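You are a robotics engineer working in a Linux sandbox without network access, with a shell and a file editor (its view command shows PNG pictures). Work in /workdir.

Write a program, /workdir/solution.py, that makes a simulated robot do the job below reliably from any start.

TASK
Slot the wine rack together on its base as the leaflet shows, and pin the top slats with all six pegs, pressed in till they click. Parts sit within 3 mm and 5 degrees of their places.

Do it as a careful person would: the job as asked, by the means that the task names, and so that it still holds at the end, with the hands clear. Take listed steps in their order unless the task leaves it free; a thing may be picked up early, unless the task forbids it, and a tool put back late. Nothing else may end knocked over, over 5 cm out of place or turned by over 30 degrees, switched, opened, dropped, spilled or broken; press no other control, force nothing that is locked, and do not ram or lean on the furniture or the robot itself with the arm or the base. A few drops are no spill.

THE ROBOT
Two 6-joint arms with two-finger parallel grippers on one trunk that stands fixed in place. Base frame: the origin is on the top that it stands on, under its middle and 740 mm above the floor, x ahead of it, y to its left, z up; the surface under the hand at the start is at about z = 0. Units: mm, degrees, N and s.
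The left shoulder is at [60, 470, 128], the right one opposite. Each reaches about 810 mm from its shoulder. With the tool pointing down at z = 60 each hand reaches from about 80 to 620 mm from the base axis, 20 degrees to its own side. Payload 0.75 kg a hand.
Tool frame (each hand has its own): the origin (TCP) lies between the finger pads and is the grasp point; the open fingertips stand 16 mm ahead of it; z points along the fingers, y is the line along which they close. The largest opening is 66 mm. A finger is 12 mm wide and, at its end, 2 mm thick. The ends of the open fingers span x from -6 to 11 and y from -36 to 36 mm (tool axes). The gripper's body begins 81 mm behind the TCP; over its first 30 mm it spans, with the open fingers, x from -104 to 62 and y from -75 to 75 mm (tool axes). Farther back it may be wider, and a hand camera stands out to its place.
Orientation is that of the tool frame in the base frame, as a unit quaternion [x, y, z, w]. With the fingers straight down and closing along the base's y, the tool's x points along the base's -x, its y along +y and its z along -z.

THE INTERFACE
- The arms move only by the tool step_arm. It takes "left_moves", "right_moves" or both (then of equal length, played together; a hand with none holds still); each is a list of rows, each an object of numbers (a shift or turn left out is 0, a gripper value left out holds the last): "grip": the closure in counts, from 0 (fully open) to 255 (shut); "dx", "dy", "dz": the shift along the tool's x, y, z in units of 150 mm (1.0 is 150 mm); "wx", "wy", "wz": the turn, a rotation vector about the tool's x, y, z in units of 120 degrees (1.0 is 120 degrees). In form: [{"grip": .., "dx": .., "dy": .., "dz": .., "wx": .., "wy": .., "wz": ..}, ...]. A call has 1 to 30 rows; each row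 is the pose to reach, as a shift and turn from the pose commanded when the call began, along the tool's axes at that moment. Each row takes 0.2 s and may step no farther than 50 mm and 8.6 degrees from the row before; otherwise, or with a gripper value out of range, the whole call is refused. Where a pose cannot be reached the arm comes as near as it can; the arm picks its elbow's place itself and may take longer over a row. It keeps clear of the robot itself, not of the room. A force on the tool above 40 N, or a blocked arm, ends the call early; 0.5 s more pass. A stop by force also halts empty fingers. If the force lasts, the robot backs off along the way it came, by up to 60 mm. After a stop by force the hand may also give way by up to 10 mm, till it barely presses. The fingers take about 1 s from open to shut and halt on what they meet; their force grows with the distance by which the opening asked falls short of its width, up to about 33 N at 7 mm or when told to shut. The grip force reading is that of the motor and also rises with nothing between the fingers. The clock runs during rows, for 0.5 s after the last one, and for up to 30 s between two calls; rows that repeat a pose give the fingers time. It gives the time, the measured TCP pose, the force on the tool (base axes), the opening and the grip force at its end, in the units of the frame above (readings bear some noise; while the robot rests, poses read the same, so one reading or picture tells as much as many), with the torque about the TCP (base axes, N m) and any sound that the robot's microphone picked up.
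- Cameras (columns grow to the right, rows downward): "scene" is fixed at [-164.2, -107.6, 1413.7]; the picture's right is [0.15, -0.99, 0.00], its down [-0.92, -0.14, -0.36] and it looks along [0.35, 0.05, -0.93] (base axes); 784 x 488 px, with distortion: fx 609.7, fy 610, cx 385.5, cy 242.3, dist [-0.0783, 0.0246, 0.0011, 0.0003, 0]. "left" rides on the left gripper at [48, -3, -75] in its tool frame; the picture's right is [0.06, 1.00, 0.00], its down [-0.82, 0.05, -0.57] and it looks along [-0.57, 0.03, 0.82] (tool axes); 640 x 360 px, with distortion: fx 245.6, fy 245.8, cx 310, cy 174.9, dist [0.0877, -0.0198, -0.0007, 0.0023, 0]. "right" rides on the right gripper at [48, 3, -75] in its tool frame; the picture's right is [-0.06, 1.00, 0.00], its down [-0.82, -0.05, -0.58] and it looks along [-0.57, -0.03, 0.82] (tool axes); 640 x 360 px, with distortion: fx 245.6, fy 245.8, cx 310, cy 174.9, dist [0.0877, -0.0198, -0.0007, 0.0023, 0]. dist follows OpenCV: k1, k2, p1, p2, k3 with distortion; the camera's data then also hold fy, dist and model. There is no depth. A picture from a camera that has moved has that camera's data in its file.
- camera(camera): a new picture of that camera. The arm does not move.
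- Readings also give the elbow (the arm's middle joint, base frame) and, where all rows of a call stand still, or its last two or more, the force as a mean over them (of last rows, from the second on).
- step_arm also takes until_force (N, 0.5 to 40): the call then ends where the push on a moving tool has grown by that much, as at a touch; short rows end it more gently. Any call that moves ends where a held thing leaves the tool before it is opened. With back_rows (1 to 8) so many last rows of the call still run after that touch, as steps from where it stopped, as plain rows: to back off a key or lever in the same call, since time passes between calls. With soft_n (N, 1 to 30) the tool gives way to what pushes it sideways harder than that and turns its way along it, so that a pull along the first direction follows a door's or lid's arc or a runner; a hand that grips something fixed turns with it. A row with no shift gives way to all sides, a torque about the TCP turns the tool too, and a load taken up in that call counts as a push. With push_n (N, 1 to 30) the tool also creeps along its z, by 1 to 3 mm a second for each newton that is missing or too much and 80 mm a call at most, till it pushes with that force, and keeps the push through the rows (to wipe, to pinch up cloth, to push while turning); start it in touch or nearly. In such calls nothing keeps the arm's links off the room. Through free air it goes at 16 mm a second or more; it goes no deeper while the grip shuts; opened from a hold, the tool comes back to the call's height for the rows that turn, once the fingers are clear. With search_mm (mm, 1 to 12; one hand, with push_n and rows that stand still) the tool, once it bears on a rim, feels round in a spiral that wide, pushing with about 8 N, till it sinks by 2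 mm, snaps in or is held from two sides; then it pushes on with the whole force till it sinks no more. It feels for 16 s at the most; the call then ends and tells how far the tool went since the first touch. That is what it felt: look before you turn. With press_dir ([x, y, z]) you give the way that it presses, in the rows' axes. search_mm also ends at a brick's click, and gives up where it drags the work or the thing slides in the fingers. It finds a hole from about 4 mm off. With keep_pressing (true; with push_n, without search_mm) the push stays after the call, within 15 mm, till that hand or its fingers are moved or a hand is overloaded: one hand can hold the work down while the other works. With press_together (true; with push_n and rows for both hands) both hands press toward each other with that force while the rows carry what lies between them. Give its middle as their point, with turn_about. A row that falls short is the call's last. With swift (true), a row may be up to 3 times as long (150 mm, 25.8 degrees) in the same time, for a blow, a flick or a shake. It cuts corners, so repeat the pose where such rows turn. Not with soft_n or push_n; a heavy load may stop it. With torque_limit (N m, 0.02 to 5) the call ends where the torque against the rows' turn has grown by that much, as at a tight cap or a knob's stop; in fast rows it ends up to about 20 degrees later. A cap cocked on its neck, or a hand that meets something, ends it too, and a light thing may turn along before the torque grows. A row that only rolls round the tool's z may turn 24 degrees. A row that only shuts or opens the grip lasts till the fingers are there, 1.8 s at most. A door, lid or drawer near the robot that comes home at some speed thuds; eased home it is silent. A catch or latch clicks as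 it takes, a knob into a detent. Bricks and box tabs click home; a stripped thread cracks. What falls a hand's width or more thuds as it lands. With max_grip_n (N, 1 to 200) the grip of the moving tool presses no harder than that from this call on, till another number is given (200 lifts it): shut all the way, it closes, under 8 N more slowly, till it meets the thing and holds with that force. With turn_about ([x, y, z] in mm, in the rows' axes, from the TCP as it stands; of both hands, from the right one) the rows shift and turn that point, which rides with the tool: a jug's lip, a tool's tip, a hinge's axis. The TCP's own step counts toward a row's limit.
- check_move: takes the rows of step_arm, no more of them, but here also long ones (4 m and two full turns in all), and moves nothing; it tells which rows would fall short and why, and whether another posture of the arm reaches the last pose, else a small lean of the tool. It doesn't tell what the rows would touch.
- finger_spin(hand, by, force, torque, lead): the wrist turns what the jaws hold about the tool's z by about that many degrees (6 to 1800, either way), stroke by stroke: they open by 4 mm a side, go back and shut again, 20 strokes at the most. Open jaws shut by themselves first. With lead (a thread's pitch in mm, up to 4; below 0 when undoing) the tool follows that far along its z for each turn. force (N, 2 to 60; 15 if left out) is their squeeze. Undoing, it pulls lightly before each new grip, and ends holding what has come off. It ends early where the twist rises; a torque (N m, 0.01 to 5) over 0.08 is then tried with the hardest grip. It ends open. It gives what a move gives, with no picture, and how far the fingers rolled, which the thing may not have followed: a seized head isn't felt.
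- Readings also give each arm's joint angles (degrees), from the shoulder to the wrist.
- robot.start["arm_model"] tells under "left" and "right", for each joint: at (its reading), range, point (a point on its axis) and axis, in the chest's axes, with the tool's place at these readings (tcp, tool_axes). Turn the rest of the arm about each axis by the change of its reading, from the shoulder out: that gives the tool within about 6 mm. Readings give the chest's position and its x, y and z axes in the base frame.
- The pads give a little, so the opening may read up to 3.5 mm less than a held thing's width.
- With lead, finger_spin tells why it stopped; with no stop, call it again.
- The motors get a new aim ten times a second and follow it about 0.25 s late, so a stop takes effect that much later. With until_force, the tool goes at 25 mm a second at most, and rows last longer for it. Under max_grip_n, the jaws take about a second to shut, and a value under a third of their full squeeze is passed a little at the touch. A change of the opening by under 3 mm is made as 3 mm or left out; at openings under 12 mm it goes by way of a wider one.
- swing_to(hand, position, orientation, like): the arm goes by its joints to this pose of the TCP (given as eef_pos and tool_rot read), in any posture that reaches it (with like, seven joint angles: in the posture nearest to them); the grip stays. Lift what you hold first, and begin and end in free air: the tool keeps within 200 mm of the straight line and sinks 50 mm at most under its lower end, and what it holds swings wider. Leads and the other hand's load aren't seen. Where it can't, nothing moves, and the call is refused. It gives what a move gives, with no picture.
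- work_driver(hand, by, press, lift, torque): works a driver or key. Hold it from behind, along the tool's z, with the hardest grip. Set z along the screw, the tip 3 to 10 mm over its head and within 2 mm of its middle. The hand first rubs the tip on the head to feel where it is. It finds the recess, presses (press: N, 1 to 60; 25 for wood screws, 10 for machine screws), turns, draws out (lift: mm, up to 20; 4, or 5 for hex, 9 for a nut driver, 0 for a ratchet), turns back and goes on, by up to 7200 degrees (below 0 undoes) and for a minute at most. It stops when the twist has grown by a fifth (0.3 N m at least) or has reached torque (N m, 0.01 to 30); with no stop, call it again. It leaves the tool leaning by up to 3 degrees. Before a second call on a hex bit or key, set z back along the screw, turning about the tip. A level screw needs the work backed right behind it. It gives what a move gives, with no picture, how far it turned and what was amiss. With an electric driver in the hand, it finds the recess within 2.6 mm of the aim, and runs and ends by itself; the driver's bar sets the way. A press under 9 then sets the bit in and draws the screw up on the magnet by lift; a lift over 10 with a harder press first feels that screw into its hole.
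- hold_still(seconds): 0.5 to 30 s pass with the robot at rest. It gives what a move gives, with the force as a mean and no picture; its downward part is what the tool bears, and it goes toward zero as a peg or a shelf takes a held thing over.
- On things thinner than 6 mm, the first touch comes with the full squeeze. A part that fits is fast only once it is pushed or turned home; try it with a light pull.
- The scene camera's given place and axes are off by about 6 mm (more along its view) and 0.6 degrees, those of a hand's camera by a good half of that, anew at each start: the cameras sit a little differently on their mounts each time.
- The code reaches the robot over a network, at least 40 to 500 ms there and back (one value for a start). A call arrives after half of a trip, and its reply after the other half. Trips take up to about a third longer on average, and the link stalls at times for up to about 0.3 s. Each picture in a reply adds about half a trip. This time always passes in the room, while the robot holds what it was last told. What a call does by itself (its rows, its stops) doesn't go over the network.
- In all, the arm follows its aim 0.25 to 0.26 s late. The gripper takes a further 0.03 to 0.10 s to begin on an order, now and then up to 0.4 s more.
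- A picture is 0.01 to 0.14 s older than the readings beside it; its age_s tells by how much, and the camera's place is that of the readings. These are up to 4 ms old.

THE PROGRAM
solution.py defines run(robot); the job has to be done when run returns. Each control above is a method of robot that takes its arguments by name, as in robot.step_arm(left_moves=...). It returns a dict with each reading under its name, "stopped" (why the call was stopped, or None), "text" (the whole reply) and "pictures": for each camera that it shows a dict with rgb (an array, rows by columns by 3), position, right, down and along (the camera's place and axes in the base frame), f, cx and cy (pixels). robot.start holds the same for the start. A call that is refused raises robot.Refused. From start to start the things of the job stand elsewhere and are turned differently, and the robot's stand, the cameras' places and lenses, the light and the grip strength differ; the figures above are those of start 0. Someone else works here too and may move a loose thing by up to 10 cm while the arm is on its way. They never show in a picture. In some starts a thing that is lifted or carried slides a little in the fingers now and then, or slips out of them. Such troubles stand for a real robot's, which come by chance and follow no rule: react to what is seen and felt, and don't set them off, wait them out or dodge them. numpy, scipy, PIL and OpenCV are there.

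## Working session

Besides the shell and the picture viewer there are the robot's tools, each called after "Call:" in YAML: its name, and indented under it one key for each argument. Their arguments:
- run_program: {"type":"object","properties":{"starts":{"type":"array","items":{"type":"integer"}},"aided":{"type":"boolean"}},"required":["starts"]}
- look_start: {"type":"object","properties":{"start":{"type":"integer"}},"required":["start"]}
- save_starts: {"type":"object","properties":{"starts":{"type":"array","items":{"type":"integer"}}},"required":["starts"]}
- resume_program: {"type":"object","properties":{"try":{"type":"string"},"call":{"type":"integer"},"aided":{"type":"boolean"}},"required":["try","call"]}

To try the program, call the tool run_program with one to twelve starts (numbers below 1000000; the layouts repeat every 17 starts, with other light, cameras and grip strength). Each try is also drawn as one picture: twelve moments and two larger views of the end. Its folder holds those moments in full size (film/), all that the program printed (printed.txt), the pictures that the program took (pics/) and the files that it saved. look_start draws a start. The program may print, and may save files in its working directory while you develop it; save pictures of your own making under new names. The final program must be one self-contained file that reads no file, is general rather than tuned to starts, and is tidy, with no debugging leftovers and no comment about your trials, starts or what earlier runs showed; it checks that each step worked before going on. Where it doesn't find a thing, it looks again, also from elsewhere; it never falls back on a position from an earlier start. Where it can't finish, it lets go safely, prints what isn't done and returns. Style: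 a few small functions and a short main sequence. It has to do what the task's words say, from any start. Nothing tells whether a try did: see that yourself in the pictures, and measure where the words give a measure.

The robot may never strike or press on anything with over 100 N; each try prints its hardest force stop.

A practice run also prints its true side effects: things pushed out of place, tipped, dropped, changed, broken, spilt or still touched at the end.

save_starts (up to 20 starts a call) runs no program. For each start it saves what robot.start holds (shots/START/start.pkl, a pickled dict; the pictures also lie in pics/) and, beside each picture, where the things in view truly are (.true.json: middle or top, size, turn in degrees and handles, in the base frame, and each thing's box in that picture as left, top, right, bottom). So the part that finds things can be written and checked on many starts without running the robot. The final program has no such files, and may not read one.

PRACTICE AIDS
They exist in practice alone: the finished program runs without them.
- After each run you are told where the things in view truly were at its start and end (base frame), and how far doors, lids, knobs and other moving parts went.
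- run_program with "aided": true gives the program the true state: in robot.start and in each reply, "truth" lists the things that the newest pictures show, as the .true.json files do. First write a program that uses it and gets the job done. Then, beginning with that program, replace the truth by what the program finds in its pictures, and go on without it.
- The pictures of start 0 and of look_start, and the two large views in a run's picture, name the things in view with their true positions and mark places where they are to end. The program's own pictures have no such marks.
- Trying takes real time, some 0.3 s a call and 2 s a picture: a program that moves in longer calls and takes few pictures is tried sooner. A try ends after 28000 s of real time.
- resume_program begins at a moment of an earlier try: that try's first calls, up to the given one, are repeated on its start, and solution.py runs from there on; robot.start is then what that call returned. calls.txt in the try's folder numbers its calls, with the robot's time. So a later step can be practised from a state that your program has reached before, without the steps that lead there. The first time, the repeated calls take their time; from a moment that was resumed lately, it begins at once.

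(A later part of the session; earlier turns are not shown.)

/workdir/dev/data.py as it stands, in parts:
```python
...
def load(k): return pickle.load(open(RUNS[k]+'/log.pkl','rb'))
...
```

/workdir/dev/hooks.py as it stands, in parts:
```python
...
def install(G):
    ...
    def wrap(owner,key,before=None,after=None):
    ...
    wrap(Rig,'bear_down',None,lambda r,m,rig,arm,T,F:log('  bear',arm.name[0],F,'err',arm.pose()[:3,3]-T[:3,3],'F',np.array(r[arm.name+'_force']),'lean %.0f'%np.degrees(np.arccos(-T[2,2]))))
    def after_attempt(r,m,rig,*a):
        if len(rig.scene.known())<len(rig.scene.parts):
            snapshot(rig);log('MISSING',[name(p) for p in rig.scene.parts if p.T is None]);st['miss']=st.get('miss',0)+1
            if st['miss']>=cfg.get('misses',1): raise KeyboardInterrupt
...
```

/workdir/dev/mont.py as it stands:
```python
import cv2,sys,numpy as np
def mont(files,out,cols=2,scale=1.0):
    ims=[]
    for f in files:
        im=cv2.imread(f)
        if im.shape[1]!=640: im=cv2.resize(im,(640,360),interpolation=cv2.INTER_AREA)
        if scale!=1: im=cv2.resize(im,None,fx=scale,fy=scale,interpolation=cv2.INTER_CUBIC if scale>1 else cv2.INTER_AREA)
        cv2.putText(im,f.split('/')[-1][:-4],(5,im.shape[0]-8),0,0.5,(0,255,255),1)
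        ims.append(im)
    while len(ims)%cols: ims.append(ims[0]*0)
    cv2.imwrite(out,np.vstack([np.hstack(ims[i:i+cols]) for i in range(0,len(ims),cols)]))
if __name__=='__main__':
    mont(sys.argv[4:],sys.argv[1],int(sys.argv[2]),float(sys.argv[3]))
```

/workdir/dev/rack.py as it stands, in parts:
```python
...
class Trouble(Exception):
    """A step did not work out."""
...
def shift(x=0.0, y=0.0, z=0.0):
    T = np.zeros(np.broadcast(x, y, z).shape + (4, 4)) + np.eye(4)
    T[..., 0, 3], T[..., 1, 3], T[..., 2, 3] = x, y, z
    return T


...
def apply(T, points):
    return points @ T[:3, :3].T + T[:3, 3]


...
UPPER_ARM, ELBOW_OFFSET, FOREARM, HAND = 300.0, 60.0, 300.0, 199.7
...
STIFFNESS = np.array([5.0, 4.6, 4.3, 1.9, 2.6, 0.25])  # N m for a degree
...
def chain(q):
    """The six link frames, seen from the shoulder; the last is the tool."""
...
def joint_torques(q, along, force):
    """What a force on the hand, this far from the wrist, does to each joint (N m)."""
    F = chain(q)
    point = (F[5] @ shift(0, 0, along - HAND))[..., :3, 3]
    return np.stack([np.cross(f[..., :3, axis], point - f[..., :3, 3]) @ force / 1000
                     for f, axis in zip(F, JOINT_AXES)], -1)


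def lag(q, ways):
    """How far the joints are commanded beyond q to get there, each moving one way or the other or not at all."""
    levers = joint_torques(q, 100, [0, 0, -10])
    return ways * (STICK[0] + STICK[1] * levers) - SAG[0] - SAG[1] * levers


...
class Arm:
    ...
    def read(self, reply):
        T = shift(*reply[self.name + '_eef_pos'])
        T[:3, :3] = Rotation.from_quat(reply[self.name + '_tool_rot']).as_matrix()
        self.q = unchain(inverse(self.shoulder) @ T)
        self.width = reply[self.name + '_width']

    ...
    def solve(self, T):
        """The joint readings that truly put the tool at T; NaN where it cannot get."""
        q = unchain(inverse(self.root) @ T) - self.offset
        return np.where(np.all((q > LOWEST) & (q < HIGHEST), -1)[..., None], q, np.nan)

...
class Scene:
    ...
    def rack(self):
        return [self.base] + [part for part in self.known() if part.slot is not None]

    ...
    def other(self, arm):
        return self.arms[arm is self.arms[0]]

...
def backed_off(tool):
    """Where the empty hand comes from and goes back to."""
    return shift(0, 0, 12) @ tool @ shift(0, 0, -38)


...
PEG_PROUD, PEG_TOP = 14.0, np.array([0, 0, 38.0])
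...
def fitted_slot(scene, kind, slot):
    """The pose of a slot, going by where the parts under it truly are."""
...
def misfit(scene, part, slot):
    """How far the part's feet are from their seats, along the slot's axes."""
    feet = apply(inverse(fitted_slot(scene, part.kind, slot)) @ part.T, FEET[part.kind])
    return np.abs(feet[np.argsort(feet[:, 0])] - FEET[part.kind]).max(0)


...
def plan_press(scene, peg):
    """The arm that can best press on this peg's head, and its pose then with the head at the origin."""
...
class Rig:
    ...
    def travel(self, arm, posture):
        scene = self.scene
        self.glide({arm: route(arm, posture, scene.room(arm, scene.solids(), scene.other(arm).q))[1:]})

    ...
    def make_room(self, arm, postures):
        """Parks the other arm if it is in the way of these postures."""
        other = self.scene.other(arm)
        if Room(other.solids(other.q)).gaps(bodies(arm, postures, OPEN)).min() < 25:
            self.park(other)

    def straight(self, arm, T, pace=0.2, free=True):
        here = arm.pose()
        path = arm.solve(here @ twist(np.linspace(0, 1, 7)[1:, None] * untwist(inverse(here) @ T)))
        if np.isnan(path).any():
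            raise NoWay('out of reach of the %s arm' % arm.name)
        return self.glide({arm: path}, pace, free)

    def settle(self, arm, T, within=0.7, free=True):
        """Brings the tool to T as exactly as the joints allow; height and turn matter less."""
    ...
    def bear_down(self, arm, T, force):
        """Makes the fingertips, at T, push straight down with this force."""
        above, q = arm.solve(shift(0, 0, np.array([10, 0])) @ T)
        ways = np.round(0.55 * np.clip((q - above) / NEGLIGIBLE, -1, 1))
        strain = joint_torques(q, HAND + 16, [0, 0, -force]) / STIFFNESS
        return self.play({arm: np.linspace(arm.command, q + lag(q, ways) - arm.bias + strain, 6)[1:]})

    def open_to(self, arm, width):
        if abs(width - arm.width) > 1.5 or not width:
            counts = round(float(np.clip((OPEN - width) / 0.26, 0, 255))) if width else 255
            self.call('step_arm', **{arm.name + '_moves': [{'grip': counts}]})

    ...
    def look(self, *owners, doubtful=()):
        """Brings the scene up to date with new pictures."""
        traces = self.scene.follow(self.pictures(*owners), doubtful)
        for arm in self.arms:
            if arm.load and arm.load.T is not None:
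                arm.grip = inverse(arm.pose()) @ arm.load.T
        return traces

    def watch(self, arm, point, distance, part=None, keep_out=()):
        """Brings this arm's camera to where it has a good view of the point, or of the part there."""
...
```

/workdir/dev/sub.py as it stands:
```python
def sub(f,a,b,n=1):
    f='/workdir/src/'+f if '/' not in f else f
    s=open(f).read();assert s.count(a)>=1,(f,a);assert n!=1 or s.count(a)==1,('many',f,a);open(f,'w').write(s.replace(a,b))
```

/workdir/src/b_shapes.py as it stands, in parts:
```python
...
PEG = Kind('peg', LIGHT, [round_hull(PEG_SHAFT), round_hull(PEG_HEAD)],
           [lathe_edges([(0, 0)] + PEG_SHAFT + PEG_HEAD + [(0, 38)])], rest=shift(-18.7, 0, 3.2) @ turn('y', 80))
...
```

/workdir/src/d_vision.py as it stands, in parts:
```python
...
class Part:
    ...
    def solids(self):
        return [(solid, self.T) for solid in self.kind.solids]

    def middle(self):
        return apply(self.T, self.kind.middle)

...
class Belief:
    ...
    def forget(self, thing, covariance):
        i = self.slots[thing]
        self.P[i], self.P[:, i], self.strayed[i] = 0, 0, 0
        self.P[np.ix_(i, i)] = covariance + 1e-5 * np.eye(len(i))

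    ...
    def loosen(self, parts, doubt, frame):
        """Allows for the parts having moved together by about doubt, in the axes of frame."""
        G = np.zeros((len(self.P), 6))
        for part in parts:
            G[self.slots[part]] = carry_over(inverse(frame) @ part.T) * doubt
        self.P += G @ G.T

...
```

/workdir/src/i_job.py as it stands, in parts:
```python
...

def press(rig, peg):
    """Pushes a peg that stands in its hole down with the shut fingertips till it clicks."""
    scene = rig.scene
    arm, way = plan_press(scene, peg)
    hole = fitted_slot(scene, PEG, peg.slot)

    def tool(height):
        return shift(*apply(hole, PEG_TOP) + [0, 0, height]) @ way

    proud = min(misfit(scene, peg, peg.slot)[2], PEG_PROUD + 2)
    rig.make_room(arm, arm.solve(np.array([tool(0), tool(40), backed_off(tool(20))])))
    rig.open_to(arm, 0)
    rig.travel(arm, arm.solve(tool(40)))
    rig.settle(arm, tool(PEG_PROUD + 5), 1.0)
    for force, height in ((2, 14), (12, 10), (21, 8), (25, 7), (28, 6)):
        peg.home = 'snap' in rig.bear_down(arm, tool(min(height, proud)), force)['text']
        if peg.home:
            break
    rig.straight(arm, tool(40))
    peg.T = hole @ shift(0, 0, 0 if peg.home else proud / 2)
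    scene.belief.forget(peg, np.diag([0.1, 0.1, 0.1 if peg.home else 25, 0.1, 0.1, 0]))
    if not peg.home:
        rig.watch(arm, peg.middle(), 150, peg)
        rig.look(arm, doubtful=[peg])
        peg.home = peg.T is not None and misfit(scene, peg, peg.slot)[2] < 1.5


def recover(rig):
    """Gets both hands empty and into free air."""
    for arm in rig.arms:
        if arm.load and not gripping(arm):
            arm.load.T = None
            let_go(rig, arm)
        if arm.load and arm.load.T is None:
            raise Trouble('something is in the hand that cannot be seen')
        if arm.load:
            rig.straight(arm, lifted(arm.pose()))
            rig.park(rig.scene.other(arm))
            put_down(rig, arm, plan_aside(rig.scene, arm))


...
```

```bash
cd /workdir; cat runs/016_start1/log.txt | grep -v "grip\|travel\|watch" | cut -c1-200
```

```text
[409 0s] CARRY left p15 [511.6 287.2   6.3] -> [372.5  41.7 251.9] slot cost 2.6 lean 30/50 at [-6.4 -0.  42.1] cpu 11
[416 843s]   look l:0.77 s:0.81 | p15 [ 0.6  1.9 -0. ] 0.67/73
[417 846s]   straight l d [ 0.3  2.4 -0.9] err [ 0.2 -0.4 -0.2] [ 0.3 -0.1 -0. ] F [-6.1  0.5 -0.1] 
[418 848s]   straight l d [  1.1 -18.5 -44.2] err [-0.3  0.1 -0.7] [-0.1  0.2  0.1] F [0.6 0.5 1.4] CONTACT
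[420 852s]   straight l d [ 0.  0. 30.] err [ 0.3 -0.3 -0.3] [-0.4  0.1  0.1] F [-0.6  0.6 -3.7] 
[426 869s]   look l:0.84 r:0.78 | p15 [ 0.4  1.3 -0.6] 0.75/110 ; inhand [ 1.4  0.1 -1.2 -3.  -0.3 -3. ] ; feet [ 2.1  0.2 44.3]
[427 872s]   straight l d [  0.6  -1.9 -10.3] err [0.7 0.5 0.5] [-0.4 -0.1 -0.2] F [-2.9  2.  -1.7] 
[429 872s]   look l:0.79 r:0.77 | p15 [ 0.   0.2 -0. ] 0.76/105 ; inhand [ 1.6  0.2 -1.4 -3.  -0.7 -3.1] ; feet [ 0.8 -0.9 34.5]
[430 874s]   straight l d [-0.7 -0.8 -4.5] err [-0.7 -0.2 -0.1] [-0.  -0.1 -0.2] F [0.3 0.7 0.4] 
[431 876s]   straight l d [0.7 0.2 0.1] err [0.4 0.7 0.1] [ 0.2  0.1 -0. ] F [-4.1  3.7 -2.9] 
[432 877s]   straight l d [-0.4 -0.7 -0.1] err [0.1 0.2 0.3] [0.2 0.  0.1] F [ 2.6 -1.5 -0.4] 
[433 880s]   straight l d [ -0.1  -0.2 -17.8] err [-0.8 -0.3  5.5] [-0.3 -0.7  0.4] F [ 4.9 -2.9  3.4] CONTACT
[435 880s]   look l:0.76 r:0.80 | p15 [-0.1 -1.4  0.1] 0.76/79 ; inhand [ 1.9 -0.3 -1.3 -5.  -4.6 -4.4] ; feet [-1.4  0.4 18.2]
[437 885s]   straight l d [ 0.6 29.  36.5] err [-0.1  0.4  0.1] [-0.4 -0.1  0.2] F [ 0.7 -0.3 -2.7] 
[439 885s]   look l:0.82 r:0.78 | feet [-0.8  0.3 18.1]
[439 885s] PRESS p15
[444 901s]   straight l d [  1.4   0.6 -20.7] err [1.4 0.3 0.7] [ 0.1 -0.2 -0.3] F [ 5.1 -6.8  4.7] 
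[445 903s]   straight l d [-1.4 -0.3 -0.7] err [0.3 0.1 0.5] [-0.1 -0.2 -0.1] F [ 2.9 -4.6  2.8] 
[446 904s]   bear l 2 err [-0.4  0.8  3.6] F [ 4.3 -7.2  7.7] lean 20
[447 906s]   bear l 12 err [-1.1  1.7  0.8] F [ 1.9 -4.2  9.3] lean 20
[448 908s]   bear l 21 err [-1.6  2.7  0.1] F [ 3.5 -3.3 16.1] lean 20
[449 910s]   bear l 25 err [-1.8  4.6 -4.3] F [ 1.1  2.1 12. ] lean 20
[450 912s] TEXT ['heard: snap']
[450 912s]   bear l 28 err [-1.6  3.8 -5.3] F [ 6.4 -6.5 23. ] lean 20
[451 914s]   straight l d [ 1.6 -3.8 39.3] err [-0.9 -0.6 -0.5] [-0.1  0.1 -0. ] F [-4.7  7.3 -5.1] 
[451 914s]   pressed True
[451 914s] CARRY left p16 [227.2 102.5   6.3] -> [315.9  39.5 251.9] slot cost 2.7 lean 30/50 at [-6.4 -0.  42.1] cpu 13
[455 920s]   look l:0.73 s:0.80 | p16 [-1.5 -0.3 -0. ] 0.76/72
[456 923s]   straight l d [-2.7 -0.1 -0.8] err [ 0.3 -0.3 -0.6] [-0.1  0.1  0.1] F [0.5 0.9 1.9] 
[457 926s]   straight l d [ 18.6   2.1 -43.8] err [ 0.3 -1.   0.2] [0.1 0.4 0.1] F [ 0.1 -1.   1.9] CONTACT
[459 929s]   straight l d [ 0.  0. 30.] err [-0.2 -0.9 -0.3] [-0.   0.1  0.1] F [ 0.3 -0.6 -2.6] 
[464 943s]   look l:0.74 r:0.79 | p16 [0.5 0.5 0.1] 0.64/108 ; inhand [-0.8  0.4 -0.3 -1.3  2.4 -2.1] ; feet [-0.1 -0.4 41.1]
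[465 946s]   straight l d [-0.2  0.7 -7.4] err [0.1 0.4 0.3] [-0.3  0.2 -0. ] F [ 4.2 -4.1  2.2] 
[467 946s]   look l:0.78 r:0.81 | p16 [ 0.2  0.2 -0.1] 0.66/101 ; inhand [-0.7  0.5 -0.4 -1.4  2.6 -2.2] ; feet [ 0.7 -0.6 34.3]
[468 948s]   straight l d [-0.4 -0.7 -4.3] err [ 0.6  0.4 -0.4] [ 0.1 -0.2  0.1] F [-0.2 -1.1  1.8] 
[469 950s]   straight l d [-0.6 -0.4  0.4] err [-0.5 -0.1  0.1] [ 0.2 -0.2  0.2] F [ 1.6 -0.7 -0.7] 
[470 953s]   straight l d [  0.5   0.1 -17.6] err [ 0.4 -0.5  3.2] [-0.3 -0.5 -0. ] F [1.3 2.8 6.7] CONTACT
[472 953s]   look l:0.71 r:0.79 | p16 [ 0.4  2.3 -0.3] 0.74/64 ; inhand [-0.5 -0.5 -1.  -4.9  6.6 -3.7] ; feet [ 1.5 -0.5 15.5]
[474 957s]   straight l d [ 7.7 29.3 34.9] err [ 0.5  0.3 -0.6] [ 0.2 -0.2  0.1] F [-0.2  0.7 -3. ] 
[476 957s]   look l:0.73 r:0.79 | p16 [-0.   1.2  1.5] 0.42/104 ; feet [ 2.5 -0.6 13.7]
[476 957s] PRESS p16
[482 977s]   straight l d [ -0.1   0.8 -22.7] err [0.3 0.7 0. ] [ 0.  -0.1 -0.3] F [ 3.1 -6.1  3.5] 
[483 979s]   bear l 2 err [-0.2  1.   2.3] F [ 3.7 -6.3  6.8] lean 20
[484 981s]   bear l 12 err [-1.8  2.3  0.4] F [ 4.1 -5.3 12.8] lean 20
[485 983s]   bear l 21 err [-2.7  3.3  1.7] F [ 1.3 -1.8 14.5] lean 20
[486 985s]   bear l 25 err [-2.5  3.9  0.3] F [ 0.8 -1.1 16.3] lean 20
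[487 986s] TEXT ['heard: snap']
[487 986s]   bear l 28 err [-2.9  4.7 -5.3] F [ 1.1 -1.4 17.4] lean 20
[488 989s]   straight l d [ 2.9 -4.7 39.3] err [ 0.1 -0.5 -0.9] [-0.5  0.2 -0.2] F [-4.   6.  -6.1] 
[488 989s]   pressed True
[488 989s] CARRY left p17 [113.2 107.4   6.3] -> [419.8 253.6 251.9] slot cost 2.8 lean 20/60 at [-7.4 -0.  40.5] cpu 14
[492 995s]   look l:0.77 s:0.74 | 
[493 998s]   straight l d [-11.9   1.1 -48.6] err [-0.6 -0.1 -0.4] [ 0.3 -0.2 -0.2] F [ 0.7 -0.9  1.6] CONTACT
[495 1002s]   straight l d [ 0.  0. 30.] err [-0.1  0.4 -3. ] [-0.3 -0.1 -0. ] F [-1.1  0.2 -2.9] 
[501 1016s]   look l:0.88 r:0.90 | p16 [-0.8  0.3  0.1] 0.67/17 ; p17 [ 0.4  0.7 -1. ] 0.80/83 ; inhand [-0.3  0.2 -0.1 -2.2  2.6 -0.7] ; feet [ 1.1  0.8 42. ]
[502 1019s]   straight l d [ 1.  -0.7 -8.2] err [-0.   0.   0.1] [0.  0.2 0.2] F [-0.1 -1.1  1.1] 
[504 1019s]   look l:0.84 r:0.89 | p17 [-0.3  0.1  0.1] 0.69/83 ; inhand [-0.   0.2 -0.5 -1.8  1.9 -1.3] ; feet [-0.1  0.2 34.2]
[505 1022s]   straight l d [-0.1 -0.3 -4.2] err [-0.3 -0.6  0.6] [ 0.2 -0.3 -0.2] F [ 6.  -0.5  1.2] 
[506 1023s]   straight l d [ 0.3  0.6 -0.6] err [-0.1 -0.4 -0.4] [ 0.1 -0.1 -0.2] F [ 5.6 -0.6  0.2] 
[507 1026s]   straight l d [  0.1   0.4 -17.1] err [ 0.4 -0.5  3.5] [-0.3 -0.5 -0.1] F [1.8 0.7 7.4] CONTACT
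[509 1026s]   look l:0.79 r:0.86 | r7 [ 0.1 -0.4  0. ] 0.48/33 ; p17 [ 0.1 -0.5  0.1] 0.76/53 ; inhand [ 0.3 -0.2 -0.7 -6.1 -0.5 -4.4] ; feet [-0.7 -0.4 16.2]
[511 1031s]   straight l d [ 0.1 33.5 30. ] err [-0.9  0.7 -0.1] [-0.1  0.  -0.1] F [ 0.3 -0.6 -3.3] 
[513 1031s]   look l:0.75 r:0.84 | r7 [-0.1  0.1  0. ] 0.42/33 ; p17 [-0.3  0.1  0.8] 0.45/83 ; feet [ 0.3 -0.3 13.9]
```

```bash
cd /workdir/dev; cat > /tmp/a.py <<'E'
import pickle,numpy as np
from rack import *
np.set_printoptions(precision=2,suppress=True,linewidth=200)
for run,rng in (('016_start1',list(range(445,452))+list(range(482,489))),('015_start1',range(446,463))):
  d=pickle.load(open('../runs/%s/data.pkl'%run,'rb'));q0=None
  for r in d:
    if r['n'] in rng:
        a=r['arms'][0];q=a['q']
        if r['n'] in (445,482,446): q0=q;print('q',q,'tau/10N',joint_torques(q,HAND+16,[0,0,-10]),'stick',lag(q,1)-lag(q,0))
        e=a['c']+a['bias']-lag(q,0)-q
        tip=lambda q:(chain(q)[5]@shift(0,0,16))[:3,3]
        print(r['n'],'dq',q-q0,'tau',e*STIFFNESS,'tip',tip(q)-tip(q0),'F',a['F'])
E
PYTHONPATH=. python3 /tmp/a.py
```

```text
Traceback (most recent call last):
  File "/tmp/a.py", line 2, in <module>
    from rack import *
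  File "/workdir/dev/rack.py", line 7, in <module>
    import cv2
ModuleNotFoundError: No module named 'cv2'
```

```bash
cd /workdir/dev; echo $PYTHONPATH; which python3; cp /tmp/a.py a8.py; python3 a8.py; sed -i 's/PYTHONPATH=\. /PYTHONPATH=.:$PYTHONPATH /' ../e
```

```text
/bin/python3
q [-55.44  24.49  45.93   0.22  87.39  95.67] tau/10N [ 0.    5.43  3.64 -0.01  0.81  0.  ] stick [0.16 1.1  0.37 0.13 0.22 0.15]
445 dq [0. 0. 0. 0. 0. 0.] tau [-1.4  -4.83  1.51  0.66 -0.35 -0.01] tip [0. 0. 0.] F [2.9, -4.6, 2.8]
q [-55.55  23.52  47.98   0.47  85.88  95.59] tau/10N [ 0.    5.42  3.67 -0.02  0.83  0.  ] stick [0.16 1.1  0.37 0.13 0.22 0.15]
446 dq [0. 0. 0. 0. 0. 0.] tau [-0.03 -1.72  1.41 -0.05  0.29  0.02] tip [0. 0. 0.] F [4.3, -7.2, 7.7]
447 dq [-0.06 -0.23  1.56  0.14 -0.63 -0.02] tau [ 0.29  3.04  4.47 -0.35  0.04  0.04] tip [-0.77  1.07 -6.87] F [1.9, -4.2, 9.3]
448 dq [ 0.02 -0.75  2.91  0.01 -1.43  0.04] tau [-0.11  9.47  4.92 -0.11  1.53  0.02] tip [-1.2   2.16 -9.58] F [3.5, -3.3, 16.1]
449 dq [ 0.1  -0.95  4.14  0.05 -1.76  0.4 ] tau [-0.51 12.14  2.57 -0.2   2.05 -0.06] tip [ -1.49   4.22 -15.15] F [1.1, 2.1, 12.0]
450 dq [ 0.08 -1.01  4.66  0.03 -2.35  0.34] tau [-0.4  13.67  2.87 -0.16  3.18 -0.05] tip [ -1.28   3.39 -17.14] F [6.4, -6.5, 23.0]
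451 dq [ -0.22   3.85 -11.     0.17   7.63  -0.34] tau [ 0.15  6.1  -3.8  -0.39  1.5   0.01] tip [-0.75 -1.38 21.75] F [-4.7, 7.3, -5.1]
q [-60.93  16.54  58.33   2.41  82.93 -89.79] tau/10N [ 0.    5.14  3.71 -0.09  0.81  0.  ] stick [0.16 1.05 0.37 0.13 0.22 0.15]
482 dq [0. 0. 0. 0. 0. 0.] tau [ 0.7  -4.12  0.57 -0.47 -0.24  0.08] tip [0. 0. 0.] F [3.1, -6.1, 3.5]
483 dq [ 0.01 -0.62  1.61 -0.1  -1.34  0.04] tau [-0.12 -1.79  1.02 -0.05  0.28  0.07] tip [-0.48  0.21 -2.96] F [3.7, -6.3, 6.8]
484 dq [-0.08 -0.98  3.12 -0.06 -2.   -0.06] tau [ 0.35  3.98  2.84 -0.21  0.62  0.09] tip [-2.04  1.62 -8.61] F [4.1, -5.3, 12.8]
485 dq [-0.16 -1.45  3.97  0.06 -2.52 -0.15] tau [ 0.75 10.2   4.93 -0.5   1.56  0.11] tip [-2.9  2.6 -9.3] F [1.3, -1.8, 14.5]
486 dq [-0.04 -1.47  4.4  -0.07 -2.68  0.09] tau [ 0.17 12.1   5.77 -0.3   1.71  0.05] tip [ -2.66   3.34 -11.73] F [0.8, -1.1, 16.3]
487 dq [-0.02 -1.39  5.42 -0.1  -3.03 -0.01] tau [ 0.08 13.08  3.71 -0.26  2.28  0.08] tip [ -3.16   4.31 -18.5 ] F [1.1, -1.4, 17.4]
488 dq [ 0.03  2.5  -7.95 -0.34  6.03  0.14] tau [-0.36  2.16  2.04  0.43 -1.47  0.08] tip [-0.35 -1.21 19.84] F [-4.0, 6.0, -6.1]
q [-55.23  22.89  50.1    0.38  84.75  95.78] tau/10N [ 0.    5.41  3.69 -0.01  0.82  0.  ] stick [0.16 1.09 0.37 0.13 0.22 0.15]
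446 dq [0. 0. 0. 0. 0. 0.] tau [ 0.83 -4.5   1.3  -0.36 -0.13  0.1 ] tip [0. 0. 0.] F [4.5, -6.9, 3.8]
447 dq [-0.03 -0.65  1.23  0.08 -1.14  0.43] tau [ 0.18 -3.23  2.43 -0.28 -0.06  0.  ] tip [-0.    0.09 -0.14] F [4.3, -7.1, 6.0]
449 dq [-0.08 -0.73  1.34  0.21 -1.21  0.39] tau [ 0.25 -5.08  2.56 -0.24 -1.02  0.01] tip [-0.07  0.2  -0.04] F [3.3, -5.9, 3.0]
451 dq [-0.03 -1.04  2.    0.15 -1.67  0.43] tau [ 0.79  4.12  1.44 -0.14  0.64  0.  ] tip [-0.16  0.77 -0.72] F [-2.2, 2.0, 3.9]
453 dq [ 0.01 -0.84  2.04  0.03 -1.61  0.34] tau [-0.19 10.67  0.96  0.09  1.6   0.02] tip [-0.13  0.52 -2.96] F [-3.4, 4.6, 7.3]
455 dq [ 0.08 -1.54  3.29 -0.15 -2.39  0.74] tau [-0.54  5.77  3.58  0.41  1.54 -0.07] tip [-1.03  1.85 -3.33] F [4.2, -5.2, 14.9]
457 dq [ 0.02 -0.66  3.04  0.01 -1.95  0.75] tau [-1.05 14.36  3.91  0.35  1.69 -0.11] tip [ -0.36   0.99 -10.64] F [0.6, -0.7, 14.1]
459 dq [-0.02 -1.9   5.38  0.05 -3.93  0.78] tau [-0.79  9.85  7.93 -0.    1.68 -0.1 ] tip [ -1.22   1.71 -11.35] F [8.3, -9.7, 22.1]
461 dq [ 0.07 -2.14  5.91 -0.2  -4.52  0.83] tau [-0.44 22.89  5.17  0.48  2.99 -0.11] tip [ -1.13   1.41 -11.72] F [-2.9, 4.8, 21.8]
462 dq [-0.26  0.51 -3.    0.13  2.46  0.14] tau [-0.07  6.97 -5.64 -0.04  2.58 -0.06] tip [-2.59  0.3  10.9 ] F [-4.7, 6.8, -5.7]
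```

```bash
cd /workdir; ./e <<'E'
from sub import sub
sub('/workdir/dev/hooks.py',"    def after_attempt(","""    if cfg.get('presspics'): wrap(Rig,'bear_down',None,lambda r,m,rig,arm,T,F:(rig.scene.belief.loosen([p for p in rig.scene.rack() if p.kind.name=='peg' and not p.home],[1,1,4,0,0,0],T*0+np.eye(4)),rig.look(rig.scene.other(arm))))
    def after_attempt(""")
E
echo '{"resume":"/workdir/runs/013_start1/snap/0407.pkl","carries":3,"presspics":1}' > dev/cfg.json
```

```text
(no output)
```

Call:
resume_program:
  try: "013_start1"
  call: 407
  aided: true

```text
start 1: the program ran to its end; ended at 1036 s after 113 calls; force stops 0; side effects: none; picture: runs/017_start1/film.png
truly, at the start (base frame, mm): wine rack base middle [370.0, 142.0, 18.0], turned -88.0 degrees; scalloped rail middle [236.0, 435.0, 28.0], turned -90.0 degrees; scalloped rail middle [275.0, 420.0, 28.0], turned -90.0 degrees; notched side board middle [149.0, -32.0, 38.0], turned -84.0 degrees; notched side board middle [237.0, -75.0, 38.0], turned -79.0 degrees; scalloped rail middle [432.0, 405.0, 28.0], turned 101.0 degrees; scalloped rail middle [346.0, 416.0, 28.0], turned -76.0 degrees; drilled side board middle [331.0, -76.0, 38.0], turned -98.0 degrees; drilled side board middle [398.0, -96.0, 38.0], turned -104.0 degrees; top slat middle [177.0, 273.0, 6.0], turned -84.0 degrees; top slat middle [512.0, 491.0, 6.0], turned 87.0 degrees; top slat middle [336.0, -287.0, 6.0], turned 167.0 degrees; oak peg middle [245.0, 222.0, 6.0], turned -153.0 degrees; oak peg middle [628.0, 50.0, 6.0], turned -124.0 degrees; oak peg middle [507.0, 27.0, 6.0], turned 80.0 degrees; oak peg middle [610.0, 6.0, 6.0], turned -56.0 degrees
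truly, at the end (base frame, mm): wine rack base middle [370.0, 142.0, 18.0], turned -88.0 degrees; scalloped rail middle [427.0, 143.0, 148.0], turned -89.0 degrees; scalloped rail middle [311.0, 141.0, 148.0], turned -89.0 degrees; notched side board middle [367.0, 247.0, 98.0], turned 1.0 degrees; notched side board middle [372.0, 37.0, 98.0], turned 1.0 degrees; scalloped rail middle [312.0, 141.0, 48.0], turned 91.0 degrees; scalloped rail middle [428.0, 144.0, 48.0], turned -89.0 degrees; drilled side board middle [366.0, 247.0, 198.0], turned 1.0 degrees; drilled side board middle [371.0, 38.0, 198.0], turned -179.0 degrees; top slat middle [424.0, 143.0, 239.0], turned 91.0 degrees; top slat middle [313.0, 142.0, 239.0], turned -89.0 degrees; top slat middle [369.0, 142.0, 239.0], turned -89.0 degrees; oak peg middle [315.0, 37.0, 239.0], turned 64.0 degrees; oak peg middle [113.0, 246.0, 6.0], turned 31.0 degrees; oak peg middle [371.0, 38.0, 238.0], turned 72.0 degrees; oak peg middle [119.0, 140.0, 6.0], turned 127.0 degrees
calls 520 clock 1035.0 cpu 17
home n2 d3 d4 n5 r6 r7 r8 r9 s10 s11 s12 p15 p16
```

```bash
cd /workdir; grep -A14 "PRESS" runs/017_start1/log.txt | grep -v "grip\|travel\|watch" | cut -c1-200; cd runs/017_start1/ov; ls | tr '\n' ' '
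```

```text
[437 883s] PRESS p15
[442 900s]   straight l d [  0.4   0.7 -20.2] err [1.  0.2 0.6] [0.3 0.3 0. ] F [ 5.9 -8.   5. ] 
[443 901s]   straight l d [-1.  -0.2 -0.6] err [ 0.6  0.2 -0.8] [0.  0.2 0. ] F [ 6.5 -8.   4.2] 
[444 903s]   bear l 2 err [-0.3  1.3  2.6] F [ 1.9 -1.4  0.3] lean 20
[445 903s]   look r:0.83 | 
[446 905s]   bear l 12 err [-0.5  2.5 -0.3] F [ 4.3 -5.5 12.6] lean 20
[447 905s]   look r:0.83 | 
[448 908s]   bear l 21 err [-1.   3.4 -0.1] F [ 0.3  0.9 13.8] lean 20
[449 908s]   look r:0.84 | 
[450 910s]   bear l 25 err [-1.6  4.7 -5. ] F [ 4.5 -4.4 16.9] lean 20
[451 910s]   look r:0.82 | 
[452 913s] TEXT ['heard: snap']
--
[478 957s] PRESS p16
[484 977s]   straight l d [  0.   -0.7 -21.6] err [ 0.7 -0.3  0.7] [ 0.3 -0.1 -0.2] F [ 4.2 -7.5  4.7] 
[485 979s]   bear l 2 err [0.6 0.4 2.3] F [ 3.  -5.7  5.7] lean 20
[486 979s]   look r:0.83 | 
[487 981s]   bear l 12 err [-0.8  1.4  0.2] F [ 3.7 -5.4 12.6] lean 20
[488 981s]   look r:0.82 | 
[489 984s]   bear l 21 err [-1.7  3.  -0.3] F [ 2.7 -3.9 16.5] lean 20
[490 984s]   look r:0.79 | 
[491 986s]   bear l 25 err [-1.9  3.9 -4.6] F [ 1.6 -2.4 13.6] lean 20
[492 986s]   look r:0.78 | 
[493 989s] TEXT ['heard: snap']
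[493 989s]   bear l 28 err [-1.9  3.8 -5.7] F [ 2.4 -3.7 19.6] lean 20
0416_left.jpg 0416_scene.jpg 0426_left.jpg 0426_right.jpg 0429_left.jpg 0429_right.jpg 0433_left.jpg 0433_right.jpg 0437_left.jpg 0437_right.jpg 0445_right.jpg 0447_right.jpg 0449_right.jpg 0451_right.jpg 0453_right.jpg 0458_left.jpg 0458_scene.jpg 0466_left.jpg 0466_right.jpg 0469_left.jpg 0469_right.jpg 0474_left.jpg 0474_right.jpg 0478_left.jpg 0478_right.jpg 0486_right.jpg 0488_right.jpg 0490_right.jpg 0492_right.jpg 0494_right.jpg 0499_left.jpg 0499_scene.jpg 0508_left.jpg 0508_right.jpg 0511_left.jpg 0511_right.jpg 0516_left.jpg 0516_right.jpg 0520_left.jpg 0520_right.jpg 
```

```bash
cd /workdir; python3 dev/mont.py /tmp/p.png 1 1 runs/017_start1/ov/0445_right.jpg
```

```text
(no output)
```

View /tmp/p.png

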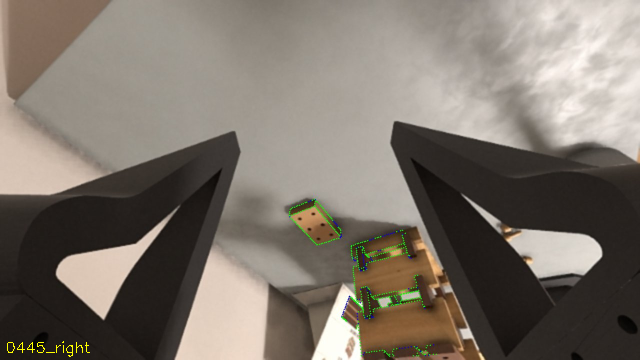

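```bash
cd /workdir; ./e <<'E'
from sub import sub
s=open('/workdir/src/i_job.py').read()
a=s.index('def press(');b=s.index('def recover(')
s=s[:a]+'''def press(rig, peg):
    """Pushes a peg that stands in its hole down with the shut fingertips till it clicks."""
    scene = rig.scene
    arm, way = plan_press(scene, peg)
    other, clicked = scene.other(arm), False

    def tool(height):
        return shift(*apply(fitted_slot(scene, PEG, peg.slot), PEG_TOP) + [0, 0, height]) @ way

    rig.make_room(arm, arm.solve(np.array([tool(0), tool(40), backed_off(tool(20))])))
    rig.open_to(arm, 0)
    rig.travel(arm, arm.solve(tool(40)))
    rig.watch(other, peg.middle(), 170, peg, arm.solids(arm.solve(tool(0))))
    rig.look(other)
    if peg.T is None:
        raise Trouble('the peg is gone')
    proud = misfit(scene, peg, peg.slot)[2]
    rig.settle(arm, tool(proud + 5), 1.0)
    for force, height in ((12, 10), (22, 6), (25, 4), (28, 4)):
        clicked = 'snap' in rig.bear_down(arm, tool(min(height, proud)), force)['text']
        if clicked:
            rig.bear_down(arm, tool(0), 22)
            break
    rig.straight(arm, tool(40))
    peg.T = fitted_slot(scene, PEG, peg.slot) @ shift(0, 0, 0 if clicked else proud / 2)
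    scene.belief.forget(peg, np.diag([0.1, 0.1, 1 if clicked else 25, 0.1, 0.1, 0]))
    peg.home = clicked
    rig.look(other, doubtful=[peg] * (not clicked))
    peg.home = clicked or peg.T is not None and misfit(scene, peg, peg.slot)[2] < 1


'''+s[b:]
open('/workdir/src/i_job.py','w').write(s)
E
echo '{"presspics":1}' > dev/cfg.json
```

```text
(no output)
```

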